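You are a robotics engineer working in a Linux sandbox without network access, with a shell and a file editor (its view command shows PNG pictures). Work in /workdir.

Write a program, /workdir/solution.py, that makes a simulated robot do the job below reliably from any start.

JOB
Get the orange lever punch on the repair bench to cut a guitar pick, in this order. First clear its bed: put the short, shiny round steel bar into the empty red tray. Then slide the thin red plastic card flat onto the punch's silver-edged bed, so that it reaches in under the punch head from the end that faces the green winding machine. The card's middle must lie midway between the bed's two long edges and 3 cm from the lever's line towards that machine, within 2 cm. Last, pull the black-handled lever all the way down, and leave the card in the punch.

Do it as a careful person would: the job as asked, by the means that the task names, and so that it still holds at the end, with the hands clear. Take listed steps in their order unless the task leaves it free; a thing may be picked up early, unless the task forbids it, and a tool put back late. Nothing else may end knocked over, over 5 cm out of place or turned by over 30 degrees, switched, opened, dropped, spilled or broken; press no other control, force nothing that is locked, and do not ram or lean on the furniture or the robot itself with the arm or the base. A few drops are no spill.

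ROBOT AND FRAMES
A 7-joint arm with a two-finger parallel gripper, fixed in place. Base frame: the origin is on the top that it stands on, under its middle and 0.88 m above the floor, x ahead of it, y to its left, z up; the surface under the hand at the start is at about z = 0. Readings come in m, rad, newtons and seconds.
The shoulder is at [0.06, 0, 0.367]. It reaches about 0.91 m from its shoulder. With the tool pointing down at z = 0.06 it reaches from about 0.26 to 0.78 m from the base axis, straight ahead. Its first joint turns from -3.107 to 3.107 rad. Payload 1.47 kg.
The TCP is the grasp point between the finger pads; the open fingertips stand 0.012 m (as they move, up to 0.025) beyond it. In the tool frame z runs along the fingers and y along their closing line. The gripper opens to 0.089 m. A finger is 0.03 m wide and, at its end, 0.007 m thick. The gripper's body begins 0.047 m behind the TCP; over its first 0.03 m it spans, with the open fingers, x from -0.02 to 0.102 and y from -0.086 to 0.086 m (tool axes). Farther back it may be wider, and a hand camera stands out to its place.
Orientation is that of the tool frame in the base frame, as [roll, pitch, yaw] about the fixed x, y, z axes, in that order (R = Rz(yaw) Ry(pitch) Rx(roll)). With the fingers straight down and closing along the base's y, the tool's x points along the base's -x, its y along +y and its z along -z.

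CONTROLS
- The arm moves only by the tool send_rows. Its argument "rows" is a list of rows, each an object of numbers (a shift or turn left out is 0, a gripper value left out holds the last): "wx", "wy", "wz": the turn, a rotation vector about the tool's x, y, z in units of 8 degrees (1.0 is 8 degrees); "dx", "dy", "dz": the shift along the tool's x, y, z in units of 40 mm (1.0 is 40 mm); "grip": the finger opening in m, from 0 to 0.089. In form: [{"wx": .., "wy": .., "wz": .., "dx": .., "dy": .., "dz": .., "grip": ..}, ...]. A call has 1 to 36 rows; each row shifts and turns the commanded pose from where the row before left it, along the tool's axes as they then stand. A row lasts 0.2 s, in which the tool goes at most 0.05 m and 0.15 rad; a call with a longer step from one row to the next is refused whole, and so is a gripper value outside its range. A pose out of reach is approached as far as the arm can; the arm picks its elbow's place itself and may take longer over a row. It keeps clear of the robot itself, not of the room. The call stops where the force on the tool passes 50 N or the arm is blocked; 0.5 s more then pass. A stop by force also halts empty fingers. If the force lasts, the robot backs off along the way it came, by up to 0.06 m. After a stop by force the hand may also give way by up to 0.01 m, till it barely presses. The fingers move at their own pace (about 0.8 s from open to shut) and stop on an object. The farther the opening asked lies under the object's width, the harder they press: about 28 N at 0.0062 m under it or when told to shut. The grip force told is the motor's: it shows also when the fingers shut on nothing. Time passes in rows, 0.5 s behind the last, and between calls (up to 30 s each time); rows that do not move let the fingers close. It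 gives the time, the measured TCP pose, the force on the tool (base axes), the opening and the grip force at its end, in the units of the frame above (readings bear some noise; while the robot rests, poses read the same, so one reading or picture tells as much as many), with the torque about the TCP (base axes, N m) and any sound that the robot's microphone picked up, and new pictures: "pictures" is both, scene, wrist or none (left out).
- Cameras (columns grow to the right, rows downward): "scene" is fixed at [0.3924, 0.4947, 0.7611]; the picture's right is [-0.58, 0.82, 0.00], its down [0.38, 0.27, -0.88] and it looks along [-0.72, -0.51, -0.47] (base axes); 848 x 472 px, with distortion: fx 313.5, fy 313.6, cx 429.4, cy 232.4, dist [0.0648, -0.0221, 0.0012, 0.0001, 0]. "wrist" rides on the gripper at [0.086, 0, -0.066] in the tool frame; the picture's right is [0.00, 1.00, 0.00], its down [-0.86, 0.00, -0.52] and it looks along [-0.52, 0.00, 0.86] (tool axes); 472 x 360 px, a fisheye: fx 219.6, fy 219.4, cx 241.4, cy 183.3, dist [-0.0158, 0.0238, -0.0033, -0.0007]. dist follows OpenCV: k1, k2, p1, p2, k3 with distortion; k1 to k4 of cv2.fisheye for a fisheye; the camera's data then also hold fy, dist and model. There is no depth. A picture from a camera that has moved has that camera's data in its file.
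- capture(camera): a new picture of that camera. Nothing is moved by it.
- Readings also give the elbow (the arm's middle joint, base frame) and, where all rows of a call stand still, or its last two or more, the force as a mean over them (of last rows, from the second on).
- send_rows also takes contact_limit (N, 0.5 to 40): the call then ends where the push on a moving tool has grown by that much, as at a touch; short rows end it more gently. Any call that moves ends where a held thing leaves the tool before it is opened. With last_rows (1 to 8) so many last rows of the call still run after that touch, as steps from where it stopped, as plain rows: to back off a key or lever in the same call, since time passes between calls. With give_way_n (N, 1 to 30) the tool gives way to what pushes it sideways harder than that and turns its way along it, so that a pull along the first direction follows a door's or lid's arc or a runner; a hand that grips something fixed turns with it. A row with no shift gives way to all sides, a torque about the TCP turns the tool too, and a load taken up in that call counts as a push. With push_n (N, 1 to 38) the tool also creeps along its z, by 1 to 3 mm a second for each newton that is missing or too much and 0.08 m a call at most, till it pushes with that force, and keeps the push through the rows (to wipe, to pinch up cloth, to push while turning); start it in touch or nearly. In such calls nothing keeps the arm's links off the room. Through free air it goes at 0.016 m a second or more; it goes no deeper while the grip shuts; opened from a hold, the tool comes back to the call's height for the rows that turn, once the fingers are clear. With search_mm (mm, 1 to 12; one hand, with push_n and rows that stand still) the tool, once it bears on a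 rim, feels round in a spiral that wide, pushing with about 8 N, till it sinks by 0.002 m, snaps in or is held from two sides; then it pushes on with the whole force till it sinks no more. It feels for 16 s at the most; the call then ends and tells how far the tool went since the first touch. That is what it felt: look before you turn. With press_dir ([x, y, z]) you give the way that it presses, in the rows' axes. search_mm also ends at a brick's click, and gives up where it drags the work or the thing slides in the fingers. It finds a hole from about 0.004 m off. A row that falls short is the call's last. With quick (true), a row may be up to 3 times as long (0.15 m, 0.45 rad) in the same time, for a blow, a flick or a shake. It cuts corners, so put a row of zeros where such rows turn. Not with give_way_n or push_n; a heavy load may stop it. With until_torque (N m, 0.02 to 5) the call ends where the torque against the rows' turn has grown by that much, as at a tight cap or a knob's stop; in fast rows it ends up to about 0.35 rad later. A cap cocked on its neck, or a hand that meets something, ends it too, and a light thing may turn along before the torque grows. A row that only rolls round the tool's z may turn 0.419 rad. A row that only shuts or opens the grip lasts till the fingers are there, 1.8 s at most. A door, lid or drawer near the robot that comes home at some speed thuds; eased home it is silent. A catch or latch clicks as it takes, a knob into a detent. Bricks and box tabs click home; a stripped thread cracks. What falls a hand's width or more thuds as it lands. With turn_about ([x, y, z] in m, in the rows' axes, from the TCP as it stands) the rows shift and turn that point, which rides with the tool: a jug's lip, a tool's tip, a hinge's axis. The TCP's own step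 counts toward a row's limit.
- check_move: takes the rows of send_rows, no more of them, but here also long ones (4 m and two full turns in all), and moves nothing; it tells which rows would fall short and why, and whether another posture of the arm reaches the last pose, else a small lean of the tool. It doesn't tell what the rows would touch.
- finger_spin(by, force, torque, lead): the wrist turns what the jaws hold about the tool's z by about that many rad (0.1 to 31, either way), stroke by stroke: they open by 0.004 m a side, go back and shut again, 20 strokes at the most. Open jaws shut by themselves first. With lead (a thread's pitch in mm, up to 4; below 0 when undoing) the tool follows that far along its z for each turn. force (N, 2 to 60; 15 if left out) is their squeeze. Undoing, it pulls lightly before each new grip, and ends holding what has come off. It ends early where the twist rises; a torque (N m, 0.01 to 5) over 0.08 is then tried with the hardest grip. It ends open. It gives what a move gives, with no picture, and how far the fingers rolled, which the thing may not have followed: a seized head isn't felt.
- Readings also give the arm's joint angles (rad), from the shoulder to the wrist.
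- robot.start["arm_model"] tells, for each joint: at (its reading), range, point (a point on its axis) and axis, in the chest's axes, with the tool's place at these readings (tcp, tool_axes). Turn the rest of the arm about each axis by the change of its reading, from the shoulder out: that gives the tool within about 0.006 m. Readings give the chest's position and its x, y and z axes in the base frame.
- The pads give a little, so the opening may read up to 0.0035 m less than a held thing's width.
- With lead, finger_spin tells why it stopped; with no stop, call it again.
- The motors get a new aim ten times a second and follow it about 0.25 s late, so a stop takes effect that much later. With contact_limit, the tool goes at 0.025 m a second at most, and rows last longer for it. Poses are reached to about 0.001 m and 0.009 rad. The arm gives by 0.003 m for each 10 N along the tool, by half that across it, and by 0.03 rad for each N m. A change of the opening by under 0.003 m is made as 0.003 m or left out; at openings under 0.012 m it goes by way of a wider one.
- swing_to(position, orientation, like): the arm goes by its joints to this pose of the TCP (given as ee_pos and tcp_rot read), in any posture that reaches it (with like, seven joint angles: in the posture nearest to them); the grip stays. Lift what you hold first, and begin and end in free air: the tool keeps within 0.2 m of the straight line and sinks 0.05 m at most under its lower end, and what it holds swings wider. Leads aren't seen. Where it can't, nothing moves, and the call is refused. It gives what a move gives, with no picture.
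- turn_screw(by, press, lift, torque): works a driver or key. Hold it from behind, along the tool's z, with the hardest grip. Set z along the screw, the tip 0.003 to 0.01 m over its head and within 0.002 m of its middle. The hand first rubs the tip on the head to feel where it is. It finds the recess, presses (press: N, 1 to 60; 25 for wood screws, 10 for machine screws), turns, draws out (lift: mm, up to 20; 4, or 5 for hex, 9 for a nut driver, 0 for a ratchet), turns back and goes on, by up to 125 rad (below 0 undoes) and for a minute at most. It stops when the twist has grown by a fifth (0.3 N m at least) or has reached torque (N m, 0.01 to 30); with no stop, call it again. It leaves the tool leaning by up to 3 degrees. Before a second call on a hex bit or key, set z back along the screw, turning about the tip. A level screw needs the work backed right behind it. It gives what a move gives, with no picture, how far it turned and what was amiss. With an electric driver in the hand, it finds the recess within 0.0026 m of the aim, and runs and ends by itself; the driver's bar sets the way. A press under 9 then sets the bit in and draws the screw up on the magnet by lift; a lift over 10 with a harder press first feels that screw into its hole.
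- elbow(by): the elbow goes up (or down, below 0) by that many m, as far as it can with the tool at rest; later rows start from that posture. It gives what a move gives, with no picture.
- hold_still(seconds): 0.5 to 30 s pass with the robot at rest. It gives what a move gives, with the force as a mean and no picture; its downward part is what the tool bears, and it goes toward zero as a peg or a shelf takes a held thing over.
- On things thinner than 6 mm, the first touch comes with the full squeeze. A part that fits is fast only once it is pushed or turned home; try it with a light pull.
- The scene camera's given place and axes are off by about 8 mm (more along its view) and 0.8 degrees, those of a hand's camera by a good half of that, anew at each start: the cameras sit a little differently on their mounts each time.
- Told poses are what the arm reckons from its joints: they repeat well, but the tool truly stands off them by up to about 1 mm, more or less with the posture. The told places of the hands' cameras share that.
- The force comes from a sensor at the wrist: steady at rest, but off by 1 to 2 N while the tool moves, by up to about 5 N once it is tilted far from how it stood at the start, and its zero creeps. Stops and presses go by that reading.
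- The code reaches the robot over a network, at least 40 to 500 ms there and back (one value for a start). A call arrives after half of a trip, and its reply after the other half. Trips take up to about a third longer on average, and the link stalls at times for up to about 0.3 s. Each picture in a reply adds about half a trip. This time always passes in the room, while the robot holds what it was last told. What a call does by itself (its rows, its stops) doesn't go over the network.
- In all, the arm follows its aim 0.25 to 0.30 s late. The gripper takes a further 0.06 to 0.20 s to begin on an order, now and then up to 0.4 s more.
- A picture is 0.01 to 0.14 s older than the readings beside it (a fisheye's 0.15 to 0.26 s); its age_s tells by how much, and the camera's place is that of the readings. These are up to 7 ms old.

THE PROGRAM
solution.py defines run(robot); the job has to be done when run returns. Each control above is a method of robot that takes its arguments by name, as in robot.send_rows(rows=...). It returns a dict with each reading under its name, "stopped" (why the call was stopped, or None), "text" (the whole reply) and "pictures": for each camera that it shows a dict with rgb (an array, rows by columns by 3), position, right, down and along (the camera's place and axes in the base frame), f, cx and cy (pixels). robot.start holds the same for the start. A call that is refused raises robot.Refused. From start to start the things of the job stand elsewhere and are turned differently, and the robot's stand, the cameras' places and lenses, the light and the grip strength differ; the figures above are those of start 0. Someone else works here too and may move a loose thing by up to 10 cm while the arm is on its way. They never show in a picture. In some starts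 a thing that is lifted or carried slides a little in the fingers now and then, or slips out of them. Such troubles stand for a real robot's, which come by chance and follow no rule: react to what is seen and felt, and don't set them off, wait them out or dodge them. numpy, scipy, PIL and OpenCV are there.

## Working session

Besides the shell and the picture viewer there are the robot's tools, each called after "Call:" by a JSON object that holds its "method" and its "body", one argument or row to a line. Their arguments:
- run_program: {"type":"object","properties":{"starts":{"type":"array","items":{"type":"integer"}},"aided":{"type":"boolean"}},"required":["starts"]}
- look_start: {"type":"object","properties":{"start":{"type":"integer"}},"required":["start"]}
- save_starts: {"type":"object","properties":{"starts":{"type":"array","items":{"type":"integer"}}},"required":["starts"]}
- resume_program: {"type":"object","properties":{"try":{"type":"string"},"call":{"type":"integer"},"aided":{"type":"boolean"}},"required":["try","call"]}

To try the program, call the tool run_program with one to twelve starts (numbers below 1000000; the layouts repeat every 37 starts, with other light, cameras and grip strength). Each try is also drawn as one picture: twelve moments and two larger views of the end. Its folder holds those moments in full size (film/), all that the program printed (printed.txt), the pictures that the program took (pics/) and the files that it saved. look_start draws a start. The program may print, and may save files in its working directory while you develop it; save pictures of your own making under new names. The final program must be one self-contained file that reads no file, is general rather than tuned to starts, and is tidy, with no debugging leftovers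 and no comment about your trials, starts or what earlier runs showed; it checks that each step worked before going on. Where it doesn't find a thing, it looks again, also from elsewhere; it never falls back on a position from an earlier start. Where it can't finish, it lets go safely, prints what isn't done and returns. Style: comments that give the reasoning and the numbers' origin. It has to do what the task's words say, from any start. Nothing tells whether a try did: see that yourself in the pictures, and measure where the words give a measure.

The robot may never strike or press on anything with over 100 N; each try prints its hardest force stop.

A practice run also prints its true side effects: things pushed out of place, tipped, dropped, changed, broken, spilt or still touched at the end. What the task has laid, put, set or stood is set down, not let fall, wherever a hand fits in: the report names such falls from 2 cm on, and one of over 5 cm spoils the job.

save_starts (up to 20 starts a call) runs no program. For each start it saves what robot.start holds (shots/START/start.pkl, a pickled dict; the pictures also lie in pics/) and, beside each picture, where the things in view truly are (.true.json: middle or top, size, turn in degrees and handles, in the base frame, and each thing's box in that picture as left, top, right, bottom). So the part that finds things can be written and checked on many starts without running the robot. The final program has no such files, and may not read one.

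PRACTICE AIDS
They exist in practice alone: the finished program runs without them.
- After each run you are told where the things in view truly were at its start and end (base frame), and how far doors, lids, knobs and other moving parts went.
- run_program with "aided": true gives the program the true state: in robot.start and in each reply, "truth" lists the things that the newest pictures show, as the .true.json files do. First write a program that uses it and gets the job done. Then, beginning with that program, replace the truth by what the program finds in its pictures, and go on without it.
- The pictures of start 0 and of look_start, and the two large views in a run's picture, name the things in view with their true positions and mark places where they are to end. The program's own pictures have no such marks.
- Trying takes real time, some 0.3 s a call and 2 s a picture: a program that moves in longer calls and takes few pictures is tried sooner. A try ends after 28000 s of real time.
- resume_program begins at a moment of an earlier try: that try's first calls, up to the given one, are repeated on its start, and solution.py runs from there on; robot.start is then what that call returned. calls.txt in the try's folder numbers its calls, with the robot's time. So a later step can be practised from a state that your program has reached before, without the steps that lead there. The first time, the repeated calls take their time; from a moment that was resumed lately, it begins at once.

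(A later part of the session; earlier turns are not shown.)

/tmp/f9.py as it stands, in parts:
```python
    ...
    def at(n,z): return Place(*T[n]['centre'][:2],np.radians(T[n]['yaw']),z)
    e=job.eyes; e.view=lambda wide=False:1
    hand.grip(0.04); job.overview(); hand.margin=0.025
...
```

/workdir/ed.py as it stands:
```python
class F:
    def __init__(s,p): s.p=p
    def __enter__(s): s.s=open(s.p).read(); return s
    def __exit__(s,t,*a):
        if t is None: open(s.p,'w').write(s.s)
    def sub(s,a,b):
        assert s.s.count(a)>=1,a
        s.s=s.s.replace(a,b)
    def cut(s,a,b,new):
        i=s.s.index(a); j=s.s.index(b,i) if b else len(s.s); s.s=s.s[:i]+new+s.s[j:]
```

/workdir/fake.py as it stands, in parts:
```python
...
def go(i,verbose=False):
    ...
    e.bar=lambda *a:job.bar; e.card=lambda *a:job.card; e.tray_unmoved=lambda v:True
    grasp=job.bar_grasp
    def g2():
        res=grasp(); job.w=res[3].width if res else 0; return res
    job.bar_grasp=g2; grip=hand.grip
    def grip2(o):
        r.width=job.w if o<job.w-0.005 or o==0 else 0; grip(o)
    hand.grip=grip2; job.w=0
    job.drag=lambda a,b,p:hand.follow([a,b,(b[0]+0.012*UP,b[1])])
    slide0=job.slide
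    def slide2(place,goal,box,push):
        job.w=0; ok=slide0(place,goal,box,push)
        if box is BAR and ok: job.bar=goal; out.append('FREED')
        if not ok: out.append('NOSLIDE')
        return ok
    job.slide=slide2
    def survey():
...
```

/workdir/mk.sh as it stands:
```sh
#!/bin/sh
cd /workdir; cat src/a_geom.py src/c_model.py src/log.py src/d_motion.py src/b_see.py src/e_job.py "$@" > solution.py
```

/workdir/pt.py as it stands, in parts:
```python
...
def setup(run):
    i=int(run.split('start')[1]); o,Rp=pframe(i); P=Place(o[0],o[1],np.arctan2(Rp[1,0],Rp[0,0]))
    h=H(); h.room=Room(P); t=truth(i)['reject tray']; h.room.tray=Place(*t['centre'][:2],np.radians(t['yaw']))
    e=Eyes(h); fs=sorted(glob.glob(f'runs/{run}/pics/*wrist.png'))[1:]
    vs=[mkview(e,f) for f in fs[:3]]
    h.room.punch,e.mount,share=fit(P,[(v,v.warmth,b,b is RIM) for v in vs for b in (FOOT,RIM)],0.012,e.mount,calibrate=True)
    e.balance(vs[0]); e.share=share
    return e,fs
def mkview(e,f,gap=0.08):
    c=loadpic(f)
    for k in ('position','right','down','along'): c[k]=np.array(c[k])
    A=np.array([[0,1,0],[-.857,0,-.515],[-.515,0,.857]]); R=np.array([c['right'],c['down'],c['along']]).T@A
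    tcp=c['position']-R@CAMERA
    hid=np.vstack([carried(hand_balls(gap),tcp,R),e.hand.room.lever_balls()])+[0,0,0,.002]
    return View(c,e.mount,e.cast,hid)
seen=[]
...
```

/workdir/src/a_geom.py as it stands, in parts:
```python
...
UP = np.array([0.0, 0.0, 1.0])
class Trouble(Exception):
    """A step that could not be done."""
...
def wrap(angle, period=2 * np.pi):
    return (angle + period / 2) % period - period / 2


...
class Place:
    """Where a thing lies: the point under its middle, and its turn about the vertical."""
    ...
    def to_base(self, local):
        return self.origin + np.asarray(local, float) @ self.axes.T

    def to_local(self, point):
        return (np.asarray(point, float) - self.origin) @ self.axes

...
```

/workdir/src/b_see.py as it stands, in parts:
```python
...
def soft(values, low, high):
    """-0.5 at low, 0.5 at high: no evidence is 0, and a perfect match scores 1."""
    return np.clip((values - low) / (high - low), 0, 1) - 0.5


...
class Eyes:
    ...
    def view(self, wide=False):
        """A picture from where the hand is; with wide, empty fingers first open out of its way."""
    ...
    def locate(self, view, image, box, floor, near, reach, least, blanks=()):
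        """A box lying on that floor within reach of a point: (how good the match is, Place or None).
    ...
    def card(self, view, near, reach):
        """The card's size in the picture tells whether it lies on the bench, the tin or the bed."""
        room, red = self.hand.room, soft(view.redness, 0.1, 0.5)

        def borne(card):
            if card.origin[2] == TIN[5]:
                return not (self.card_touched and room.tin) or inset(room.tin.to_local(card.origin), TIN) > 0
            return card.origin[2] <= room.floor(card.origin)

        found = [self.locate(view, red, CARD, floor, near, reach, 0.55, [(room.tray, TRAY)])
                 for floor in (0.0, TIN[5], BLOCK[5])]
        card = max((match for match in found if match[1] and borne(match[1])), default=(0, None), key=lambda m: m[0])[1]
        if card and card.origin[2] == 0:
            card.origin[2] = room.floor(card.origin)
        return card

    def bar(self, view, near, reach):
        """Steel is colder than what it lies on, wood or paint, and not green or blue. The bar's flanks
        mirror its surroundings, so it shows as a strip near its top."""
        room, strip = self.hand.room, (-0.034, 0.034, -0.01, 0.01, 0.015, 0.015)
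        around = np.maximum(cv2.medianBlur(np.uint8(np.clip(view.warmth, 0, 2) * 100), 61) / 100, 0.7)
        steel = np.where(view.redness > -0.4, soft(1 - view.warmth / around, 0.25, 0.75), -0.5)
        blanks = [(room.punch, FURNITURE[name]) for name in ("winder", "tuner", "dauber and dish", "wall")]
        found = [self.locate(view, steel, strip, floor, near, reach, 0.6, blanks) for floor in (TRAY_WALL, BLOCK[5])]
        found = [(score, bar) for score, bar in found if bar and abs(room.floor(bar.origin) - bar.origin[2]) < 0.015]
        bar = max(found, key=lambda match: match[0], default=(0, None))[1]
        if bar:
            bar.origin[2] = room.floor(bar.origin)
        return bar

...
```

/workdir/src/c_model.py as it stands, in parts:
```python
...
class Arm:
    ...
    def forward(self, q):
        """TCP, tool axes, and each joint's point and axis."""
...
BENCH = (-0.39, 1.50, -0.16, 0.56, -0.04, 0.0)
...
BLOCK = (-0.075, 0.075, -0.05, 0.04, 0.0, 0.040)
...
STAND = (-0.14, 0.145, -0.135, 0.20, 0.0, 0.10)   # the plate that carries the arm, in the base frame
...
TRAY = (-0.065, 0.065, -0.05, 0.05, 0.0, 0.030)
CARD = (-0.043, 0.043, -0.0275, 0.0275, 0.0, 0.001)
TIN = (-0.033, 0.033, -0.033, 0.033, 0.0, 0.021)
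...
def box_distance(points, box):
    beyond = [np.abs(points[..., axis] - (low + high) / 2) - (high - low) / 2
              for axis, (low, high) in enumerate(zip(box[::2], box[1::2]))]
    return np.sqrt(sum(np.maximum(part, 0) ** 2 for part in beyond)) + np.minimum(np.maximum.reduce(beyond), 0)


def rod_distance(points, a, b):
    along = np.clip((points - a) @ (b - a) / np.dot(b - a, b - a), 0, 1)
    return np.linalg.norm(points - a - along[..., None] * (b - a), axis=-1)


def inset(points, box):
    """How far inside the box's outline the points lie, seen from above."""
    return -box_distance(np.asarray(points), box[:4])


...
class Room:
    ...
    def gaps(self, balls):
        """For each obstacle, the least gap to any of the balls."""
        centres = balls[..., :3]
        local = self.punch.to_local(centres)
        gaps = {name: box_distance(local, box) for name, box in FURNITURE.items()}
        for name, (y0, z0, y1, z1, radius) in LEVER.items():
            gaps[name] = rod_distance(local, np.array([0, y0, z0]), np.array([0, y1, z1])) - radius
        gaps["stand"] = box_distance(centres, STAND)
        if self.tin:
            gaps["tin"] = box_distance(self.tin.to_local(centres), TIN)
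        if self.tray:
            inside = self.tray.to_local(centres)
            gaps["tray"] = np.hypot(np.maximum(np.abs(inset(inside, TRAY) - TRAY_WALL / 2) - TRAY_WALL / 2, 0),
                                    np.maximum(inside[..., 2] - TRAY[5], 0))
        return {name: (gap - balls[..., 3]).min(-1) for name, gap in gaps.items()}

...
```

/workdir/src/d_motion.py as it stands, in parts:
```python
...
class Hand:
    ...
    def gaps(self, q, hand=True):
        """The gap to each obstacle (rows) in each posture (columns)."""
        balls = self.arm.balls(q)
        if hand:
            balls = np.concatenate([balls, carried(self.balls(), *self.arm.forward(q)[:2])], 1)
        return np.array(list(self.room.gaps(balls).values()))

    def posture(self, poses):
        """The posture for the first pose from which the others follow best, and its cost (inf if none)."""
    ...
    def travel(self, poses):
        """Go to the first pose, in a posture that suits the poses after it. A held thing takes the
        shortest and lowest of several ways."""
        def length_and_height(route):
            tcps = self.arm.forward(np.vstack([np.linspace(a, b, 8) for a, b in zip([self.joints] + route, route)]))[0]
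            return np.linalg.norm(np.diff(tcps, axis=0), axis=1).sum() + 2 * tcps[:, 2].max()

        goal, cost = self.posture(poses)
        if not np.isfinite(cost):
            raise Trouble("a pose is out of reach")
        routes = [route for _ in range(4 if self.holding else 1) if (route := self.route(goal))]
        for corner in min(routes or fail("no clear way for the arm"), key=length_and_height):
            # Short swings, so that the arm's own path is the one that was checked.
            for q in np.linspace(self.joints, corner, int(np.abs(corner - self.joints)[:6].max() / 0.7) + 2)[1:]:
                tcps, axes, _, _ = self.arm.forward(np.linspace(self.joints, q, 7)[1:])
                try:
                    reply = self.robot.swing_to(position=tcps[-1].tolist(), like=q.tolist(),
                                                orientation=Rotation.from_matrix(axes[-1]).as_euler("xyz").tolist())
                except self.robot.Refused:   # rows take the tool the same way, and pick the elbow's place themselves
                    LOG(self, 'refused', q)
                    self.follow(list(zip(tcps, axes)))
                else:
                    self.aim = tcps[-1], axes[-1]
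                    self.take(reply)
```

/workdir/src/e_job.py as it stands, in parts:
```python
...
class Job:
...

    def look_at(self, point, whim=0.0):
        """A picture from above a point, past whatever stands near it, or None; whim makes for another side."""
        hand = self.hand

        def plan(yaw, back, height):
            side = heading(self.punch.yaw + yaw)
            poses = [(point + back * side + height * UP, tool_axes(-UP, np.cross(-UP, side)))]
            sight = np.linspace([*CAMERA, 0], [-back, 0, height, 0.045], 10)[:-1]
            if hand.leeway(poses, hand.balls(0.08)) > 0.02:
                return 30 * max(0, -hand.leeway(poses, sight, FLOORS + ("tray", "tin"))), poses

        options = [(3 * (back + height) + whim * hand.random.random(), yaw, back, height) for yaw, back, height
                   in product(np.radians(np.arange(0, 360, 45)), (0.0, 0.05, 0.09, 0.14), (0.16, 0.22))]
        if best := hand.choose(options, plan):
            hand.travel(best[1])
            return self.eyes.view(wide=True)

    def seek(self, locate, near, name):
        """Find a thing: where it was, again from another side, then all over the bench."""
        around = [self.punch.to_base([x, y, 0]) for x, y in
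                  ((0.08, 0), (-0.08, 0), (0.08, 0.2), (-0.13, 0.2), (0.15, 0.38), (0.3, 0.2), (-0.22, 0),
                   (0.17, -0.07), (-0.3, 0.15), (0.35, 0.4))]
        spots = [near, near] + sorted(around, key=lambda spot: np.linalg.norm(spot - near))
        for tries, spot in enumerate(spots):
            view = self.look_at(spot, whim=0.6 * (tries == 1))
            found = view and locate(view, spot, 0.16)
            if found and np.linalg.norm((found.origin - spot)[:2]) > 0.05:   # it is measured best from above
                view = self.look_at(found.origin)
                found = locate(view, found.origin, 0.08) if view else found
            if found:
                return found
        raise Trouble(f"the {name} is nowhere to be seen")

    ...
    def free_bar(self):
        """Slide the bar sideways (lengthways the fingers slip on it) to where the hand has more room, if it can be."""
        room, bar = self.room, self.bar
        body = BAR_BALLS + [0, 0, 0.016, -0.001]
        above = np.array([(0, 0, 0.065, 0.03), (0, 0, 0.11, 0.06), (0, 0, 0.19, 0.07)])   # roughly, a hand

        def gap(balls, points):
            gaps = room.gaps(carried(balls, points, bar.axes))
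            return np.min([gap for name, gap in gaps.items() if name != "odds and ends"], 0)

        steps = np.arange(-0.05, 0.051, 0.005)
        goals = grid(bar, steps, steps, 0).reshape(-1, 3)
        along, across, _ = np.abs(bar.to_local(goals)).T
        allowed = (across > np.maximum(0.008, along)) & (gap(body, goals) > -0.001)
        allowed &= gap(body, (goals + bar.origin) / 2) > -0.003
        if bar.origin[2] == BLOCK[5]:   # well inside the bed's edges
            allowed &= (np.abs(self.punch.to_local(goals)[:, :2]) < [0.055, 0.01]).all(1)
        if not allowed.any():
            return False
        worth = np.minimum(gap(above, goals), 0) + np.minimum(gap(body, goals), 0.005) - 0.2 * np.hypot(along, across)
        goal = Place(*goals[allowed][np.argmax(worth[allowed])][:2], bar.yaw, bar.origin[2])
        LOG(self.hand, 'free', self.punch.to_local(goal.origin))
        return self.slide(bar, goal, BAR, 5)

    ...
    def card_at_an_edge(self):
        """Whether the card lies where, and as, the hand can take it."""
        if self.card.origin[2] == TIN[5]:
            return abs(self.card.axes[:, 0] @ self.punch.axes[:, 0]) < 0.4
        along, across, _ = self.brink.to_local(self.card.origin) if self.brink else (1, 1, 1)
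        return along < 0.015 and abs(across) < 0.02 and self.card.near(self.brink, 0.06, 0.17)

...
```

```bash
cd /workdir && cat runs/024_start185/printed.txt; grep -v " move " runs/024_start185/log.txt | grep -v "route\|choose" | cut -c1-130 | awk '{t=substr($0,2,6)+0} t>200' | head -70; ls runs/024_start185/pics | head -80 | tr '\n' ' '; cat pt.py
```

```text
putting the bar into the tray: TEST drop bar at [0.08 0.15 0.1 ]
sliding the card into the punch: TEST drop card at [-0.01  0.07  0.26]
sliding the card into the punch: the card is nowhere to be seen
sliding the card into the punch: the card is nowhere to be seen
sliding the card into the punch: the card is nowhere to be seen
sliding the card into the punch: the card is nowhere to be seen
Not done: sliding the card into the punch; pulling the lever
[ 222.9] see    0.043 at [-0.2728  0.0347  0.    ] yaw 40.3 score 0.95 share 1.00
[ 222.9] see    0.043 at [-0.2566  0.0339  0.021 ] yaw 40.2 score 0.82 share 0.48
[ 222.9] see    0.043 at [-0.2349  0.0252  0.04  ] yaw 40.5 score 0.67 share 0.43
[ 222.9] sweep  [-0.3164  0.1678  0.    ] -0.0
[ 255.4] see    0.043 at [-0.3167  0.1556  0.    ] yaw 2.3 score 0.95 share 0.99
[ 255.4] see    0.043 at [-0.3089  0.1469  0.021 ] yaw 2.4 score 0.86 share 0.47
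[ 255.4] see    0.043 at [-0.3014  0.1387  0.04  ] yaw 2.3 score 0.74 share 0.43
[ 255.4] sweep  [-0.34  0.24  0.  ] -0.0
[ 285.9] refused [-0.9178 -0.6517 -1.0528  2.9725 -1.1797  1.2485  0.9299]
[ 289.4] refused [-1.2756 -0.6924 -0.9625  2.985  -1.1024  1.287   0.5979]
[ 297.9] see    0.043 at [-0.3396  0.2301  0.    ] yaw -0.6 score 0.99 share 1.00
[ 297.9] see    0.043 at [-0.3629  0.2124  0.021 ] yaw -0.3 score 0.70 share 0.43
[ 297.9] see    0.043 at [-0.3539  0.1968  0.04  ] yaw 0.0 score 0.45 share 0.34
[ 312.5] see    0.043 at [-0.3776  0.2304  0.    ] yaw -1.0 score 0.32 share 0.73
[ 312.5] see    0.043 at [-0.393   0.2411  0.021 ] yaw -2.8 score 0.29 share 0.48
[ 312.5] see    0.043 at [-0.2549  0.3044  0.04  ] yaw -48.1 score 0.27 share 0.00
[ 313.9] see    0.043 at [-0.3768  0.2302  0.    ] yaw -0.3 score 0.32 share 0.66
[ 313.9] see    0.043 at [-0.3845  0.2408  0.021 ] yaw -3.1 score 0.29 share 0.48
[ 313.9] see    0.043 at [-0.2549  0.3044  0.04  ] yaw -48.1 score 0.27 share 0.00
[ 325.6] see    0.043 at [-0.3757  0.2285  0.    ] yaw -1.1 score 0.92 share 0.80
[ 325.6] see    0.043 at [-0.3625  0.2132  0.021 ] yaw 1.7 score 0.85 share 0.47
[ 325.6] see    0.043 at [-0.3497  0.1997  0.04  ] yaw 1.0 score 0.73 share 0.43
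[ 336.9] see    0.043 at [-0.3775  0.2318  0.    ] yaw -1.6 score 0.32 share 0.73
[ 336.9] see    0.043 at [-0.3849  0.2467  0.021 ] yaw 1.7 score 0.29 share 0.47
[ 336.9] see    0.043 at [-0.3922  0.2498  0.04  ] yaw -1.7 score 0.22 share 0.43
[ 343.5] see    0.043 at [-0.0246  0.3085  0.    ] yaw 11.0 score 0.27 share 0.30
[ 343.5] see    0.043 at [-0.0463  0.2153  0.021 ] yaw -80.5 score 0.30 share 0.51
[ 343.5] see    0.043 at [-0.064   0.2069  0.04  ] yaw -80.4 score 0.44 share 0.51
[ 347.6] see    0.043 at [-0.2882 -0.1259  0.    ] yaw 11.9 score 0.22 share 0.00
[ 347.6] see    0.043 at [-0.2701 -0.1199  0.021 ] yaw 5.9 score 0.25 share 0.00
[ 347.6] see    0.043 at [-0.2541 -0.114   0.04  ] yaw -0.1 score 0.26 share 0.00
[ 349.2] see    0.043 at [-0.006   0.0099  0.    ] yaw 17.9 score 0.27 share 0.00
[ 349.2] see    0.043 at [-0.002   0.0059  0.021 ] yaw -84.1 score 0.27 share 0.00
[ 349.2] see    0.043 at [-0.002  -0.0021  0.04  ] yaw 89.9 score 0.30 share 0.00
[ 353.6] see    0.043 at [-0.0143  0.2993  0.    ] yaw 9.2 score 0.28 share 0.43
[ 353.6] see    0.043 at [0.0149 0.2791 0.021 ] yaw -80.4 score 0.27 share 0.43
[ 353.6] see    0.043 at [0.0312 0.2368 0.04  ] yaw -80.5 score 0.31 share 0.47
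[ 356.9] see    0.043 at [0.2042 0.1258 0.    ] yaw -48.1 score 0.16 share 0.00
[ 356.9] see    0.043 at [0.1982 0.1239 0.021 ] yaw -48.1 score 0.16 share 0.00
[ 356.9] see    0.043 at [-0.074   0.0062  0.04  ] yaw 41.9 score 0.20 share 0.00
[ 361.3] see    0.043 at [0.005  0.2721 0.    ] yaw -80.9 score 0.22 share 0.50
[ 361.3] see    0.043 at [0.017  0.2857 0.021 ] yaw -81.2 score 0.25 share 0.50
[ 361.3] see    0.043 at [0.0281 0.298  0.04  ] yaw -80.7 score 0.36 share 0.50
[ 364.3] see    0.043 at [ 0.3156 -0.2212  0.    ] yaw 9.5 score 0.23 share 0.22
[ 364.3] see    0.043 at [ 0.2947 -0.2039  0.021 ] yaw -77.4 score 0.36 share 0.34
[ 364.3] see    0.043 at [ 0.2844 -0.1626  0.04  ] yaw -77.6 score 0.39 share 0.30
[ 367.0] see    0.043 at [0.4258 0.0418 0.    ] yaw -60.1 score 0.16 share 0.00
[ 367.0] see    0.043 at [0.4178 0.0579 0.021 ] yaw -54.1 score 0.18 share 0.00
[ 367.0] see    0.043 at [0.4138 0.0739 0.04  ] yaw 89.9 score 0.21 share 0.00
[ 368.9] see    0.043 at [0.2222 0.5222 0.    ] yaw 41.9 score 0.16 share 0.00
[ 368.9] see    0.043 at [0.5074 0.5059 0.021 ] yaw -89.8 score 0.24 share 0.64
[ 368.9] see    0.043 at [0.4907 0.5058 0.04  ] yaw -86.1 score 0.35 share 0.47
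[ 368.9] TROUBLE the card is nowhere to be seen
[ 384.8] see    0.043 at [-0.3778  0.2332  0.    ] yaw 1.3 score 0.31 share 0.65
[ 384.8] see    0.043 at [-0.3854  0.2416  0.021 ] yaw -1.5 score 0.28 share 0.47
[ 384.8] see    0.043 at [-0.2549  0.3044  0.04  ] yaw -48.1 score 0.27 share 0.00
[ 386.7] see    0.043 at [-0.3768  0.2314  0.    ] yaw -1.1 score 0.32 share 0.78
[ 386.7] see    0.043 at [-0.393   0.2414  0.021 ] yaw -2.4 score 0.29 share 0.47
[ 386.7] see    0.043 at [-0.2549  0.3044  0.04  ] yaw -48.1 score 0.27 share 0.00
[ 398.1] see    0.043 at [-0.375   0.2287  0.    ] yaw 0.3 score 0.92 share 0.77
[ 398.1] see    0.043 at [-0.3614  0.2079  0.021 ] yaw -1.7 score 0.85 share 0.45
[ 398.1] see    0.043 at [-0.3488  0.19    0.04  ] yaw -1.9 score 0.74 share 0.42
[ 409.0] see    0.043 at [-0.3778  0.2317  0.    ] yaw -1.2 score 0.33 share 0.52
[ 409.0] see    0.043 at [-0.3839  0.2419  0.021 ] yaw -3.0 score 0.30 share 0.52
[ 409.0] see    0.043 at [-0.3914  0.2499  0.04  ] yaw -1.6 score 0.23 share 0.41
[ 419.0] see    0.043 at [-0.0241  0.3117  0.    ] yaw 9.6 score 0.29 share 0.30
[ 419.0] see    0.043 at [-0.0458  0.2168  0.021 ] yaw -80.8 score 0.29 share 0.50
[ 419.0] see    0.043 at [-0.0636  0.2084  0.04  ] yaw -80.6 score 0.44 share 0.50
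[ 422.8] see    0.043 at [-0.2942 -0.1279  0.    ] yaw 11.9 score 0.22 share 0.00
[ 422.8] see    0.043 at [-0.2741 -0.1219  0.021 ] yaw 5.9 score 0.25 share 0.00
000_scene.json 000_scene.png 000_wrist.json 000_wrist.png 005_wrist.json 005_wrist.png 009_wrist.json 009_wrist.png 014_wrist.json 014_wrist.png 016_wrist.json 016_wrist.png 021_wrist.json 021_wrist.png 024_wrist.json 024_wrist.png 050_wrist.json 050_wrist.png 055_wrist.json 055_wrist.png 058_wrist.json 058_wrist.png 074_wrist.json 074_wrist.png 082_wrist.json 082_wrist.png 089_wrist.json 089_wrist.png 096_wrist.json 096_wrist.png 115_wrist.json 115_wrist.png 117_wrist.json 117_wrist.png 119_wrist.json 119_wrist.png 122_wrist.json 122_wrist.png 136_wrist.json 136_wrist.png 153_wrist.json 153_wrist.png 177_wrist.json 177_wrist.png 186_wrist.json 186_wrist.png 188_wrist.json 188_wrist.png 195_wrist.json 195_wrist.png 200_wrist.json 200_wrist.png 206_wrist.json 206_wrist.png 208_wrist.json 208_wrist.png 210_wrist.json 210_wrist.png 214_wrist.json 214_wrist.png 217_wrist.json 217_wrist.png 220_wrist.json 220_wrist.png 223_wrist.json 223_wrist.png 225_wrist.json 225_wrist.png 227_wrist.json 227_wrist.png 235_wrist.json 235_wrist.png 237_wrist.json 237_wrist.png 243_wrist.json 243_wrist.png 250_wrist.json 250_wrist.png 256_wrist.json 256_wrist.png exec(open('solution.py').read())
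from env import st,pframe,truth,loadpic
import glob
class H: pass
def setup(run):
    i=int(run.split('start')[1]); o,Rp=pframe(i); P=Place(o[0],o[1],np.arctan2(Rp[1,0],Rp[0,0]))
    h=H(); h.room=Room(P); t=truth(i)['reject tray']; h.room.tray=Place(*t['centre'][:2],np.radians(t['yaw']))
    e=Eyes(h); fs=sorted(glob.glob(f'runs/{run}/pics/*wrist.png'))[1:]
    vs=[mkview(e,f) for f in fs[:3]]
    h.room.punch,e.mount,share=fit(P,[(v,v.warmth,b,b is RIM) for v in vs for b in (FOOT,RIM)],0.012,e.mount,calibrate=True)
    e.balance(vs[0]); e.share=share
    return e,fs
def mkview(e,f,gap=0.08):
    c=loadpic(f)
    for k in ('position','right','down','along'): c[k]=np.array(c[k])
    A=np.array([[0,1,0],[-.857,0,-.515],[-.515,0,.857]]); R=np.array([c['right'],c['down'],c['along']]).T@A
    tcp=c['position']-R@CAMERA
    hid=np.vstack([carried(hand_balls(gap),tcp,R),e.hand.room.lever_balls()])+[0,0,0,.002]
    return View(c,e.mount,e.cast,hid)
seen=[]
def LOG(hand,what,*a):
    if what=='see': seen.append(f"{np.round(hand.room.punch.to_local(a[0].origin),3)} {np.degrees(wrap(a[0].yaw-hand.room.punch.yaw,np.pi)):.0f} s{a[2]:.2f}/{a[3]:.2f}".replace('  ',' '))
```

```bash
cd /workdir && cp -r src src_bak2 && ./py - <<'E'
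from ed import F
with F('src/c_model.py') as f:
    f.sub('''        gaps["stand"] = box_distance(centres, STAND)
''','''        gaps["stand"] = box_distance(centres, STAND)
        gaps["trunk"] = rod_distance(centres, 0.10 * UP, 0.26 * UP) - 0.10   # the arm's own, up to its shoulder
''')
with F('src/d_motion.py') as f:
    f.cut('''        """Go to the first pose, in a posture''','''        goal, cost = self.posture(poses)''','''        """Go to the first pose, in a posture that suits the poses after it. A held thing may slip out, so
        it takes the way of several that is shortest, lowest and most over the bench."""
        def risk(route):
            tcps = self.arm.forward(np.vstack([np.linspace(a, b, 8) for a, b in zip([self.joints] + route, route)]))[0]
            astray = inset(self.room.punch.to_local(tcps[1:]), BENCH) < 0.03
            return np.linalg.norm(np.diff(tcps, axis=0), axis=1) @ (1 + 3 * astray) + 2 * tcps[:, 2].max()

''')
    f.sub("key=length_and_height","key=risk")
with F('src/b_see.py') as f:
    f.cut('''        room, red = self.hand.room, soft(view.redness, 0.1, 0.5)''','''    def bar(self, view''','''        room = self.hand.room

        def borne(card):
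            if card.origin[2] == TIN[5]:
                return not (self.card_touched and room.tin) or inset(room.tin.to_local(card.origin), TIN) > 0
            return card.origin[2] <= room.floor(card.origin)

        for red in (soft(view.redness, 0.1, 0.5), soft(view.redness, 0.0, 0.22)):   # a glare turns it pink
            found = [self.locate(view, red, CARD, floor, near, reach, 0.55, [(room.tray, TRAY)])
                     for floor in (0.0, TIN[5], BLOCK[5])]
            if found := [(score, card) for score, card in found if card and borne(card)]:
                card = max(found, key=lambda match: match[0])[1]
                card.origin[2] = card.origin[2] or room.floor(card.origin)
                return card

''')
with F('src/e_job.py') as f:
    f.sub('''    def look_at(self, point, whim=0.0):
        """A picture from above a point, past whatever stands near it, or None; whim makes for another side."""
        hand = self.hand
''','''    def look_at(self, point, anew=False):
        """A picture from above a point, past whatever stands near it, or None; anew, from another side than the last."""
        hand, (x, y, _) = self.hand, (self.eyes.last.centre - point) @ self.punch.axes
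''')
    f.sub('''        options = [(3 * (back + height) + whim * hand.random.random(), yaw, back, height) for yaw, back, height
                   in product(np.radians(np.arange(0, 360, 45)), (0.0, 0.05, 0.09, 0.14), (0.16, 0.22))]
''','''        options = [(3 * (back + height) + 2 * anew * max(0, np.cos(yaw - np.arctan2(y, x)) + 0.3), yaw, back, height)
                   for yaw, back, height
                   in product(np.radians(np.arange(0, 360, 45)), (0.0, 0.05, 0.09, 0.14), (0.16, 0.22))]
''')
    f.cut('''        """Find a thing: where it was, again''','''        raise Trouble(f"the {name} is nowhere''','''        """Find a thing: where it was, then all over the bench."""
        def sight(spot, reach, sides):   # from one side it may be hidden, or lost in a reflection
            for anew in range(sides):
                if (view := self.look_at(spot, anew)) and (found := locate(view, spot, reach)):
                    return found

        around = [self.punch.to_base([x, y, 0]) for x, y in
                  ((0.08, 0), (-0.08, 0), (0.08, 0.2), (-0.13, 0.2), (0.15, 0.38), (0.3, 0.2), (-0.22, 0),
                   (0.17, -0.07), (-0.3, 0.15), (0.35, 0.4))]
        for spot in [near] + sorted(around, key=lambda spot: np.linalg.norm(spot - near)):
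            found = sight(spot, 0.16, 2 if spot is near else 1)
            if found and np.linalg.norm((found.origin - spot)[:2]) > 0.05:   # it is measured best from above
                found = sight(found.origin, 0.08, 2)
            if found:
                return found
''')
    f.sub('''        allowed &= gap(body, (goals + bar.origin) / 2) > -0.003
''','''        allowed &= gap(body, (goals + bar.origin) / 2) > min(-0.003, gap(body, bar.origin))
''')
    f.sub('''        return along < 0.015 and abs(across) < 0.02 and self.card.near(self.brink, 0.06, 0.17)''',
          '''        return along < 0.015 and abs(across) < max(0.02, 0.02 - along) and self.card.near(self.brink, 0.07, 0.17)''')
E
./mk.sh; cat > /tmp/g1.py <<'E'
exec(open('pt.py').read())
e,fs=setup('024_start185'); P=e.hand.room.punch; e.card_touched=True; e.hand.room.tin=Place(*P.to_base([-0.14,0.24,0])[:2],P.yaw)
for f in fs[14:]:
    v=mkview(e,f); c=P.to_local(v.centre); seen.clear()
    near=v.centre+v.axes[2]*(-v.centre[2]/v.axes[2][2])
    r=e.card(v,near,0.16)
    print(f[-13:-10],c.round(2),r and (P.to_local(r.origin).round(3),round(np.degrees(wrap(r.yaw-P.yaw,np.pi)))),[s.split(' s')[-1] for s in seen])
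E
./py /tmp/g1.py
```

```text
117 [-0.19  0.08  0.22] None ['0.26/0.38', '0.26/0.41', '0.36/0.49', '0.26/0.41', '0.27/0.41', '0.38/0.48']
119 [-0.16  0.    0.22] None ['0.22/0.00', '0.25/0.00', '0.25/0.00', '0.21/0.00', '0.25/0.01', '0.24/0.03']
122 [-0.07  0.06  0.22] (array([-0.225, -0.096,  0.   ]), 86) ['0.95/1.00', '0.83/0.47', '0.68/0.42']
136 [-0.05  0.03  0.22] (array([-0.273,  0.035,  0.   ]), 40) ['0.94/1.00', '0.82/0.47', '0.67/0.42']
153 [-0.16  0.01  0.28] (array([-0.317,  0.156,  0.   ]), 2) ['0.94/0.99', '0.86/0.47', '0.74/0.44']
177 [-0.43  0.16  0.12] (array([-0.34,  0.23,  0.  ]), -1) ['0.94/1.00', '0.67/0.43', '0.55/0.28']
186 [-0.53  0.39  0.28] (array([-0.377,  0.232,  0.   ]), -2) ['0.32/0.77', '0.29/0.45', '0.25/0.43', '0.87/0.79', '0.84/0.59', '0.74/0.45']
188 [-0.53  0.39  0.28] (array([-0.377,  0.231,  0.   ]), 0) ['0.32/0.64', '0.29/0.48', '0.25/0.42', '0.86/0.78', '0.83/0.59', '0.74/0.45']
195 [-0.14 -0.01  0.28] (array([-0.376,  0.229,  0.   ]), -1) ['0.81/0.83', '0.84/0.43', '0.74/0.42']
200 [-0.53  0.39  0.28] (array([-0.378,  0.232,  0.   ]), 1) ['0.32/0.71', '0.29/0.47', '0.25/0.43', '0.87/0.84', '0.84/0.58', '0.74/0.45']
206 [-0.25  0.08  0.22] None ['0.24/0.17', '0.29/0.51', '0.43/0.50', '0.24/0.19', '0.31/0.50', '0.44/0.50']
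208 [-0.05 -0.    0.22] None ['0.20/0.00', '0.26/0.00', '0.26/0.00', '0.20/0.00', '0.26/0.00', '0.26/0.00']
210 [ 0.   -0.    0.22] None ['0.20/0.00', '0.26/0.00', '0.26/0.00', '0.20/0.00', '0.26/0.00', '0.26/0.00']
214 [0.14 0.26 0.22] None ['0.37/0.50', '0.27/0.44', '0.31/0.45', '0.38/0.49', '0.28/0.44', '0.32/0.44']
217 [0.14 0.05 0.22] None ['0.22/0.00', '0.26/0.00', '0.25/0.00', '0.21/0.05', '0.24/0.06', '0.25/0.00']
220 [0.15 0.46 0.22] None ['0.21/0.50', '0.26/0.50', '0.36/0.50', '0.21/0.50', '0.28/0.50', '0.38/0.50']
223 [0.17 0.15 0.22] None ['0.20/0.00', '0.25/0.00', '0.26/0.00', '0.20/0.00', '0.25/0.00', '0.26/0.00']
225 [0.3  0.28 0.22] None ['0.20/0.00', '0.25/0.00', '0.26/0.00', '0.20/0.00', '0.25/0.00', '0.26/0.00']
227 [0.3  0.46 0.22] None ['0.27/0.33', '0.39/0.63', '0.38/0.50', '0.31/0.44', '0.43/0.55', '0.44/0.47']
235 [-0.53  0.39  0.28] (array([-0.378,  0.232,  0.   ]), 0) ['0.31/0.62', '0.28/0.48', '0.24/0.42', '0.87/0.86', '0.84/0.59', '0.73/0.45']
237 [-0.53  0.39  0.28] (array([-0.377,  0.232,  0.   ]), -1) ['0.32/0.78', '0.29/0.47', '0.25/0.43', '0.87/0.79', '0.84/0.58', '0.74/0.45']
243 [-0.14 -0.01  0.28] (array([-0.375,  0.228,  0.   ]), -1) ['0.81/0.80', '0.85/0.43', '0.74/0.43']
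250 [-0.53  0.39  0.28] (array([-0.377,  0.232,  0.   ]), 0) ['0.33/0.55', '0.30/0.51', '0.26/0.40', '0.87/0.81', '0.84/0.57', '0.74/0.45']
256 [-0.25  0.08  0.22] None ['0.24/0.17', '0.28/0.50', '0.43/0.50', '0.24/0.17', '0.30/0.51', '0.44/0.50']
258 [-0.05 -0.    0.22] None ['0.20/0.00', '0.26/0.00', '0.26/0.00', '0.20/0.00', '0.26/0.00', '0.26/0.00']
260 [ 0.   -0.    0.22] None ['0.20/0.00', '0.26/0.00', '0.26/0.00', '0.20/0.00', '0.26/0.00', '0.26/0.00']
265 [0.14 0.26 0.22] None ['0.37/0.50', '0.28/0.44', '0.31/0.45', '0.38/0.51', '0.28/0.43', '0.32/0.45']
268 [0.14 0.06 0.22] None ['0.22/0.00', '0.26/0.00', '0.25/0.00', '0.21/0.05', '0.25/0.05', '0.25/0.00']
271 [0.15 0.46 0.22] None ['0.21/0.50', '0.25/0.00', '0.36/0.50', '0.21/0.50', '0.27/0.50', '0.38/0.50']
273 [0.17 0.15 0.22] None ['0.20/0.00', '0.25/0.00', '0.26/0.00', '0.20/0.00', '0.25/0.00', '0.26/0.00']
275 [0.31 0.28 0.22] None ['0.20/0.00', '0.25/0.00', '0.26/0.00', '0.20/0.00', '0.25/0.00', '0.26/0.00']
277 [0.29 0.46 0.22] None ['0.27/0.31', '0.39/0.64', '0.38/0.55', '0.32/0.43', '0.44/0.57', '0.45/0.48']
286 [-0.53  0.39  0.28] (array([-0.377,  0.232,  0.   ]), -1) ['0.33/0.73', '0.30/0.47', '0.26/0.43', '0.88/0.80', '0.85/0.59', '0.75/0.45']
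288 [-0.53  0.39  0.28] (array([-0.378,  0.231,  0.   ]), -1) ['0.33/0.83', '0.30/0.48', '0.26/0.43', '0.88/0.72', '0.86/0.58', '0.75/0.45']
293 [-0.15 -0.01  0.28] (array([-0.376,  0.229,  0.   ]), 1) ['0.81/0.74', '0.84/0.43', '0.73/0.44']
300 [-0.53  0.39  0.28] (array([-0.379,  0.232,  0.   ]), -1) ['0.33/0.65', '0.30/0.45', '0.26/0.42', '0.88/0.88', '0.85/0.57', '0.74/0.45']
305 [-0.25  0.08  0.22] None ['0.24/0.17', '0.28/0.51', '0.43/0.51', '0.24/0.17', '0.30/0.50', '0.44/0.50']
307 [-0.05 -0.    0.22] None ['0.20/0.00', '0.26/0.00', '0.26/0.00', '0.20/0.00', '0.26/0.00', '0.26/0.00']
309 [ 0.   -0.    0.22] None ['0.20/0.00', '0.26/0.00', '0.26/0.00', '0.20/0.00', '0.26/0.00', '0.26/0.00']
313 [0.14 0.26 0.22] None ['0.38/0.51', '0.27/0.49', '0.31/0.47', '0.39/0.50', '0.28/0.49', '0.31/0.45']
317 [0.14 0.06 0.22] None ['0.22/0.00', '0.26/0.00', '0.25/0.00', '0.21/0.06', '0.25/0.05', '0.25/0.00']
320 [0.15 0.46 0.22] None ['0.21/0.50', '0.25/0.00', '0.35/0.50', '0.21/0.50', '0.27/0.50', '0.37/0.50']
322 [0.17 0.15 0.22] None ['0.20/0.00', '0.25/0.00', '0.26/0.00', '0.20/0.00', '0.25/0.00', '0.26/0.00']
324 [0.3  0.28 0.22] None ['0.20/0.00', '0.25/0.00', '0.26/0.00', '0.20/0.00', '0.25/0.00', '0.26/0.00']
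326 [0.29 0.46 0.22] None ['0.27/0.35', '0.39/0.59', '0.39/0.47', '0.32/0.43', '0.45/0.51', '0.46/0.47']
334 [-0.53  0.39  0.28] (array([-0.38 ,  0.232,  0.   ]), -1) ['0.32/0.66', '0.29/0.48', '0.25/0.42', '0.88/0.88', '0.84/0.58', '0.74/0.45']
336 [-0.53  0.39  0.28] (array([-0.377,  0.232,  0.   ]), -2) ['0.32/0.70', '0.29/0.48', '0.25/0.41', '0.87/0.85', '0.84/0.57', '0.74/0.45']
344 [-0.14 -0.01  0.28] (array([-0.376,  0.231,  0.   ]), 0) ['0.79/0.87', '0.85/0.45', '0.75/0.42']
351 [-0.53  0.39  0.28] (array([-0.378,  0.231,  0.   ]), -1) ['0.34/0.60', '0.31/0.45', '0.27/0.42', '0.88/0.81', '0.85/0.60', '0.75/0.45']
355 [-0.25  0.08  0.22] None ['0.24/0.19', '0.29/0.50', '0.43/0.51', '0.24/0.19', '0.30/0.49', '0.44/0.50']
357 [-0.05 -0.    0.22] None ['0.20/0.00', '0.26/0.00', '0.26/0.00', '0.20/0.00', '0.26/0.00', '0.26/0.00']
359 [ 0.   -0.    0.22] None ['0.20/0.00', '0.26/0.00', '0.26/0.00', '0.20/0.00', '0.26/0.00', '0.26/0.00']
363 [0.14 0.26 0.22] None ['0.36/0.50', '0.28/0.44', '0.32/0.45', '0.37/0.50', '0.28/0.44', '0.32/0.44']
366 [0.14 0.06 0.22] None ['0.22/0.00', '0.25/0.00', '0.25/0.00', '0.21/0.07', '0.25/0.05', '0.25/0.00']
369 [0.15 0.46 0.22] None ['0.21/0.50', '0.25/0.00', '0.36/0.50', '0.21/0.50', '0.27/0.50', '0.38/0.50']
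371 [0.17 0.15 0.22] None ['0.20/0.00', '0.25/0.00', '0.26/0.00', '0.20/0.00', '0.25/0.00', '0.26/0.00']
374 [0.3  0.28 0.22] None ['0.20/0.00', '0.25/0.00', '0.26/0.00', '0.20/0.00', '0.25/0.00', '0.26/0.00']
376 [0.3  0.46 0.22] None ['0.27/0.31', '0.40/0.58', '0.38/0.45', '0.32/0.43', '0.45/0.57', '0.45/0.45']
```

```bash
cd /workdir && sed -i 's/e=job.eyes; e.view=/e=job.eyes; e.last=type("V",(),{"centre":np.zeros(3)}); e.view=/' fake.py /tmp/f6.py /tmp/f9.py && (timeout 550 ./py fake.py 0 3 5 11 20 > /tmp/a.txt 2>&1 &  timeout 550 ./py fake.py 1 2 10 22 29 > /tmp/b.txt 2>&1; wait); cat /tmp/a.txt /tmp/b.txt; ./mk.sh src/t9.py
```

```text
Traceback (most recent call last):
  File "/workdir/fake.py", line 69, in <module>
    C.clear(); t=time.time(); print(i,go(i),C.get('bar_gras'),'|',C.get('bar_rest'),'|',C.get('deeper'),C.get('free',''),f'{time.time()-t:.0f}s',flush=True)
                                      ~~^^^
  File "/workdir/fake.py", line 58, in go
    try: f()
         ~^^
  File "/workdir/fake.py", line 50, in slide
    job.w=0; g=np.random.default_rng(i); job.card=Place(*P.to_base([g.uniform(0,0.055),g.uniform(-.015,.015),0])[:2],P.yaw+g.uniform(-.4,.4),0.04); job.slide(job.card,job.card_goal,CARD,3)
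                                                                                                                                                    ~~~~~~~~~^^^^^^^^^^^^^^^^^^^^^^^^^^^^^^^
  File "/workdir/fake.py", line 40, in slide2
    job.w=0; ok=slide0(place,goal,box,push)
                ~~~~~~^^^^^^^^^^^^^^^^^^^^^
  File "<string>", line 869, in slide
TypeError: go.<locals>.<lambda>() takes 3 positional arguments but 4 were given
Traceback (most recent call last):
  File "/workdir/fake.py", line 69, in <module>
    C.clear(); t=time.time(); print(i,go(i),C.get('bar_gras'),'|',C.get('bar_rest'),'|',C.get('deeper'),C.get('free',''),f'{time.time()-t:.0f}s',flush=True)
                                      ~~^^^
  File "/workdir/fake.py", line 58, in go
    try: f()
         ~^^
  File "/workdir/fake.py", line 50, in slide
    job.w=0; g=np.random.default_rng(i); job.card=Place(*P.to_base([g.uniform(0,0.055),g.uniform(-.015,.015),0])[:2],P.yaw+g.uniform(-.4,.4),0.04); job.slide(job.card,job.card_goal,CARD,3)
                                                                                                                                                    ~~~~~~~~~^^^^^^^^^^^^^^^^^^^^^^^^^^^^^^^
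  File "/workdir/fake.py", line 40, in slide2
    job.w=0; ok=slide0(place,goal,box,push)
                ~~~~~~^^^^^^^^^^^^^^^^^^^^^
  File "<string>", line 869, in slide
TypeError: go.<locals>.<lambda>() takes 3 positional arguments but 4 were given
```

```bash
cd /workdir && ./mk.sh && sed -i 's/job.drag=lambda a,b,p:/job.drag=lambda a,b,*p:/; s/def slide2(place,goal,box,push):/def slide2(place,goal,box,push,**k):/; s/slide0(place,goal,box,push)/slide0(place,goal,box,push,**k)/' fake.py && (timeout 550 ./py fake.py 0 3 5 11 20 > /tmp/a.txt 2>&1 &  timeout 550 ./py fake.py 1 2 10 22 29 > /tmp/b.txt 2>&1; wait); cat /tmp/a.txt /tmp/b.txt; ./mk.sh src/t9.py
```

```text
0  high 0.12 1.3 0 -0.52 0.01 0 0.56 -1 | 0.66 1.6 0 0 0 0 | [ 0.    -0.015  0.   ] 0.009  30s
3 lay5 high 0.14 1.6 0 0.79 0.02 0 0.21 -1 | 0.32 0 0 0 0 0 | [0.    0.019 0.   ] 0.013  25s
(0.9)(0.6)(0.7)5  high 0.19 1.4 0 0 0 0 0.56 -1 | 0.85 2.4 -0.2 0 0 0 | [0. 0. 0.] 0.007  44s
11 lay5 high 0.11 1.4 0 0.79 -0.02 0 0 1 | 2.1 4.5 -0.4 0 0 1 | [0. 0. 0.] 0.007  50s
20 FREED pick6 high 0.12 1.4 0 -0.52 0.02 0 0.38 -1 | 0.22 3.1 0 0 0 0 | [-0.    -0.007  0.   ] 0.011 [ 0.037 -0.004  0.04 ] 31s
1 put6 chk5 lay5 high 0.17 2.1 1 0 -0.004 0 0.21 -1 | 2.1 0 0 0 0 0 | None  39s
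2 put5 high 0.14 1.7 1 0 0 0 0.38 -1 | 1.8 3.1 -0.2 0 0 0 | None  37s
10 lay5 high 0.10 0.99 1 0 0 0 -0.21 1 | 1.1 3.1 -0.2 0 0 0 | None  38s
22  high 0.12 0.81 0 0.26 0.01 0 0 -1 | 1.4 3.1 0 0 0 0 | [0.    0.015 0.   ] 0.008  21s
29  high 0.10 1.6 0 -0.79 0.01 0 0.38 -1 | 0.84 0 0 0 0 0 | [ 0.    -0.009  0.   ] 0.008  31s
```

Call:
{"method": "run_program", "body": {
  "starts": [185,196,203,209],
  "aided": true
}}

```text
start 185: the program ran to its end; ended at 392 s after 229 calls; force stops 0; side effects: none; picture: runs/025_start185/film.png
truly, at the start (base frame, m): steel tone bar middle [0.273, -0.425, 0.052], turned 53.0 degrees; reject tray middle [0.229, -0.192, 0.015], turned -81.0 degrees; celluloid blank middle [0.1, -0.2, 0.022], turned -90.0 degrees; pick punch bed top [0.266, -0.44, 0.04], turned 180.0 degrees; pick punch lever middle [0.24, -0.385, 0.155], turned to -0.0 degrees (shut 0.0, open 27.0); pickup winder crank middle [0.478, -0.43, 0.122], turned to 0.0 degrees (shut 0.0, open 360.0)
truly, at the end (base frame, m): 
truly, parts that move: pick punch lever turns from 0 (shut) to 27 (open) degrees: -0 at the start, -0 to -0 on the way, -0 at the end; pickup winder crank turns from 0 (shut) to 360 (open) degrees: 0 at the start, 0 to 0 on the way, 0 at the end; pickup bobbin turns from 0 (shut) to 360 (open) degrees: -0 at the start, -0 to -0 on the way, -0 at the end; pickup winder zero button slides from 0 (shut) to 3 (open) mm: -0 at the start, -0 to -0 on the way, -0 at the end; guitar tuner power switch turns from 0 (shut) to 24 (open) degrees: -0 at the start, -0 to -0 on the way, -0 at the end; turntable start button slides from 0 (shut) to 3 (open) mm: -0 at the start, -0 to -0 on the way, -0 at the end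; ultrasonic bath stop button slides from 0 (shut) to 3 (open) mm: -0 at the start, -0 to -0 on the way, -0 at the end
putting the bar into the tray: TEST drop bar at [0.06 0.18 0.12]
putting the bar into the tray: the held thing left the tool; the commanded pose is now the measured one
putting the bar into the tray: the bar is nowhere to be seen
putting the bar into the tray: the bar is nowhere to be seen
putting the bar into the tray: the bar is nowhere to be seen
Not done: putting the bar into the tray; sliding the card into the punch; pulling the lever

start 196: the program ran to its end; ended at 737 s after 306 calls; force stops 0; side effects: none; picture: runs/025_start196/film.png
truly, at the start (base frame, m): steel tone bar middle [0.428, 0.274, 0.052], turned -126.0 degrees; reject tray middle [0.278, 0.256, 0.015], turned 95.0 degrees; celluloid blank middle [0.2, 0.1, 0.022], turned 0.0 degrees; pick punch bed top [0.44, 0.266, 0.04], turned -90.0 degrees; pick punch lever middle [0.385, 0.24, 0.155], turned to -0.0 degrees (shut 0.0, open 27.0)
truly, at the end (base frame, m): steel tone bar middle [0.257, 0.259, 0.015], turned 89.0 degrees; reject tray middle [0.274, 0.267, 0.015], turned 107.0 degrees; celluloid blank middle [0.44, 0.267, 0.041], turned 90.0 degrees; pick punch bed top [0.44, 0.266, 0.04], turned -90.0 degrees; pick punch lever middle [0.385, 0.24, 0.155], turned to -0.0 degrees (shut 0.0, open 27.0); sponge middle [0.22, 0.44, 0.016]; pickup winder crank middle [0.43, 0.478, 0.122], turned to 0.0 degrees (shut 0.0, open 360.0); guitar polish tin middle [0.2, 0.088, 0.011], turned -6.0 degrees; pickup winder zero button middle [0.387, 0.55, 0.058], slid to -0.0 (shut 0.0, open 0.003); felt dauber middle [-0.045, 0.39, 0.029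], turned 0.0 degrees; pickup bobbin middle [0.42, 0.618, 0.1], turned to -0.0 degrees (shut 0.0, open 360.0); oil dish middle [-0.045, 0.5, 0.013], turned 0.0 degrees
truly, parts that move: pick punch lever turns from 0 (shut) to 27 (open) degrees: -0 at the start, -0 to 25.6 on the way, -0 at the end; pickup winder crank turns from 0 (shut) to 360 (open) degrees: 0 at the start, 0 to 0 on the way, 0 at the end; pickup bobbin turns from 0 (shut) to 360 (open) degrees: -0 at the start, -0 to -0 on the way, -0 at the end; guitar tuner power switch turns from 0 (shut) to 24 (open) degrees: -0 at the start, -0 to -0 on the way, -0 at the end; pickup winder zero button slides from 0 (shut) to 3 (open) mm: -0 at the start, -0 to -0 on the way, -0 at the end; turntable start button slides from 0 (shut) to 3 (open) mm: -0 at the start, -0 to -0 on the way, -0 at the end; turntable platter turns from 0 (shut) to 360 (open) degrees: 0 at the start, 0 to 0 on the way, 0 at the end
putting the bar into the tray: TEST drop bar at [0.08 0.08 0.11]
putting the bar into the tray: the held thing left the tool; the commanded pose is now the measured one
sliding the card into the punch: TEST drop card at [-0.07  0.21  0.23]
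Done.

start 203: the program ran to its end; ended at 257 s after 95 calls; force stops 0; side effects: card was dropped, not set down; picture: runs/025_start203/film.png
truly, at the start (base frame, m): steel tone bar middle [0.285, -0.44, 0.053], turned -90.0 degrees; reject tray middle [0.206, -0.227, 0.015], turned -90.0 degrees; celluloid blank middle [0.1, -0.2, 0.022], turned -90.0 degrees; pick punch bed top [0.266, -0.44, 0.04], turned 180.0 degrees; pick punch lever middle [0.24, -0.385, 0.155], turned to -0.0 degrees (shut 0.0, open 27.0); vinyl record middle [-0.24, -0.44, 0.394], turned -90.0 degrees; empty record sleeve middle [-0.24, -0.44, 0.392], turned -90.0 degrees
truly, at the end (base frame, m): 
truly, parts that move: pick punch lever turns from 0 (shut) to 27 (open) degrees: -0 at the start, -0 to -0 on the way, -0 at the end; pickup winder crank turns from 0 (shut) to 360 (open) degrees: 0 at the start, 0 to 0 on the way, 0 at the end; pickup winder zero button slides from 0 (shut) to 3 (open) mm: -0 at the start, -0 to -0 on the way, -0 at the end; pickup bobbin turns from 0 (shut) to 360 (open) degrees: -0 at the start, -0 to -0 on the way, -0 at the end
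putting the bar into the tray: TEST drop bar at [0.06 0.01 0.11]
sliding the card into the punch: TEST drop card at [-0.05  0.08  0.25]
sliding the card into the punch: no edge to take the card at
sliding the card into the punch: no edge to take the card at
sliding the card into the punch: no edge to take the card at
sliding the card into the punch: no edge to take the card at
Not done: sliding the card into the punch; pulling the lever

start 209: the program ran to its end; ended at 142 s after 61 calls; force stops 0; side effects: none; picture: runs/025_start209/film.png
truly, at the start (base frame, m): steel tone bar middle [0.285, -0.44, 0.053], turned -90.0 degrees; reject tray middle [0.256, -0.263, 0.015], turned 160.0 degrees; celluloid blank middle [0.1, -0.2, 0.022], turned -90.0 degrees; pick punch bed top [0.266, -0.44, 0.04], turned 180.0 degrees; pick punch lever middle [0.24, -0.385, 0.155], turned to -0.0 degrees (shut 0.0, open 27.0); pickup winder crank middle [0.478, -0.43, 0.122], turned to 0.0 degrees (shut 0.0, open 360.0)
truly, at the end (base frame, m): steel tone bar middle [0.236, -0.334, 0.023], turned -61.0 degrees; reject tray middle [0.25, -0.251, 0.015], turned 158.0 degrees; celluloid blank middle [0.1, -0.2, 0.022], turned -90.0 degrees; pick punch bed top [0.266, -0.44, 0.04], turned 180.0 degrees; pick punch lever middle [0.24, -0.385, 0.155], turned to -0.0 degrees (shut 0.0, open 27.0); pickup winder crank middle [0.478, -0.43, 0.122], turned to 0.0 degrees (shut 0.0, open 360.0); sponge middle [0.44, -0.22, 0.016]; guitar polish tin middle [0.1, -0.2, 0.011], turned -90.0 degrees; pickup bobbin middle [0.618, -0.42, 0.1], turned to -0.0 degrees (shut 0.0, open 360.0); felt dauber middle [0.39, 0.045, 0.029], turned -90.0 degrees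; guitar tuner middle [0.7, -0.25, 0.019], turned 180.0 degrees; guitar tuner power switch middle [0.718, -0.229, 0.039], turned to -0.0 degrees (shut 0.0, open 24.0)
truly, parts that move: pick punch lever turns from 0 (shut) to 27 (open) degrees: -0 at the start, -0 to -0 on the way, -0 at the end; pickup winder crank turns from 0 (shut) to 360 (open) degrees: 0 at the start, 0 to 0 on the way, 0 at the end; pickup bobbin turns from 0 (shut) to 360 (open) degrees: -0 at the start, -0 to -0 on the way, -0 at the end; pickup winder zero button slides from 0 (shut) to 3 (open) mm: -0 at the start, -0 to -0 on the way, -0 at the end; guitar tuner power switch turns from 0 (shut) to 24 (open) degrees: -0 at the start, -0 to -0 on the way, -0 at the end
putting the bar into the tray: TEST drop bar at [0.06 0.11 0.09]
putting the bar into the tray: the fingers met something on the way to the bar
putting the bar into the tray: the fingers met something on the way to the bar
putting the bar into the tray: the fingers met something on the way to the bar
putting the bar into the tray: the bar is hemmed in
Not done: putting the bar into the tray; sliding the card into the punch; pulling the lever
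```

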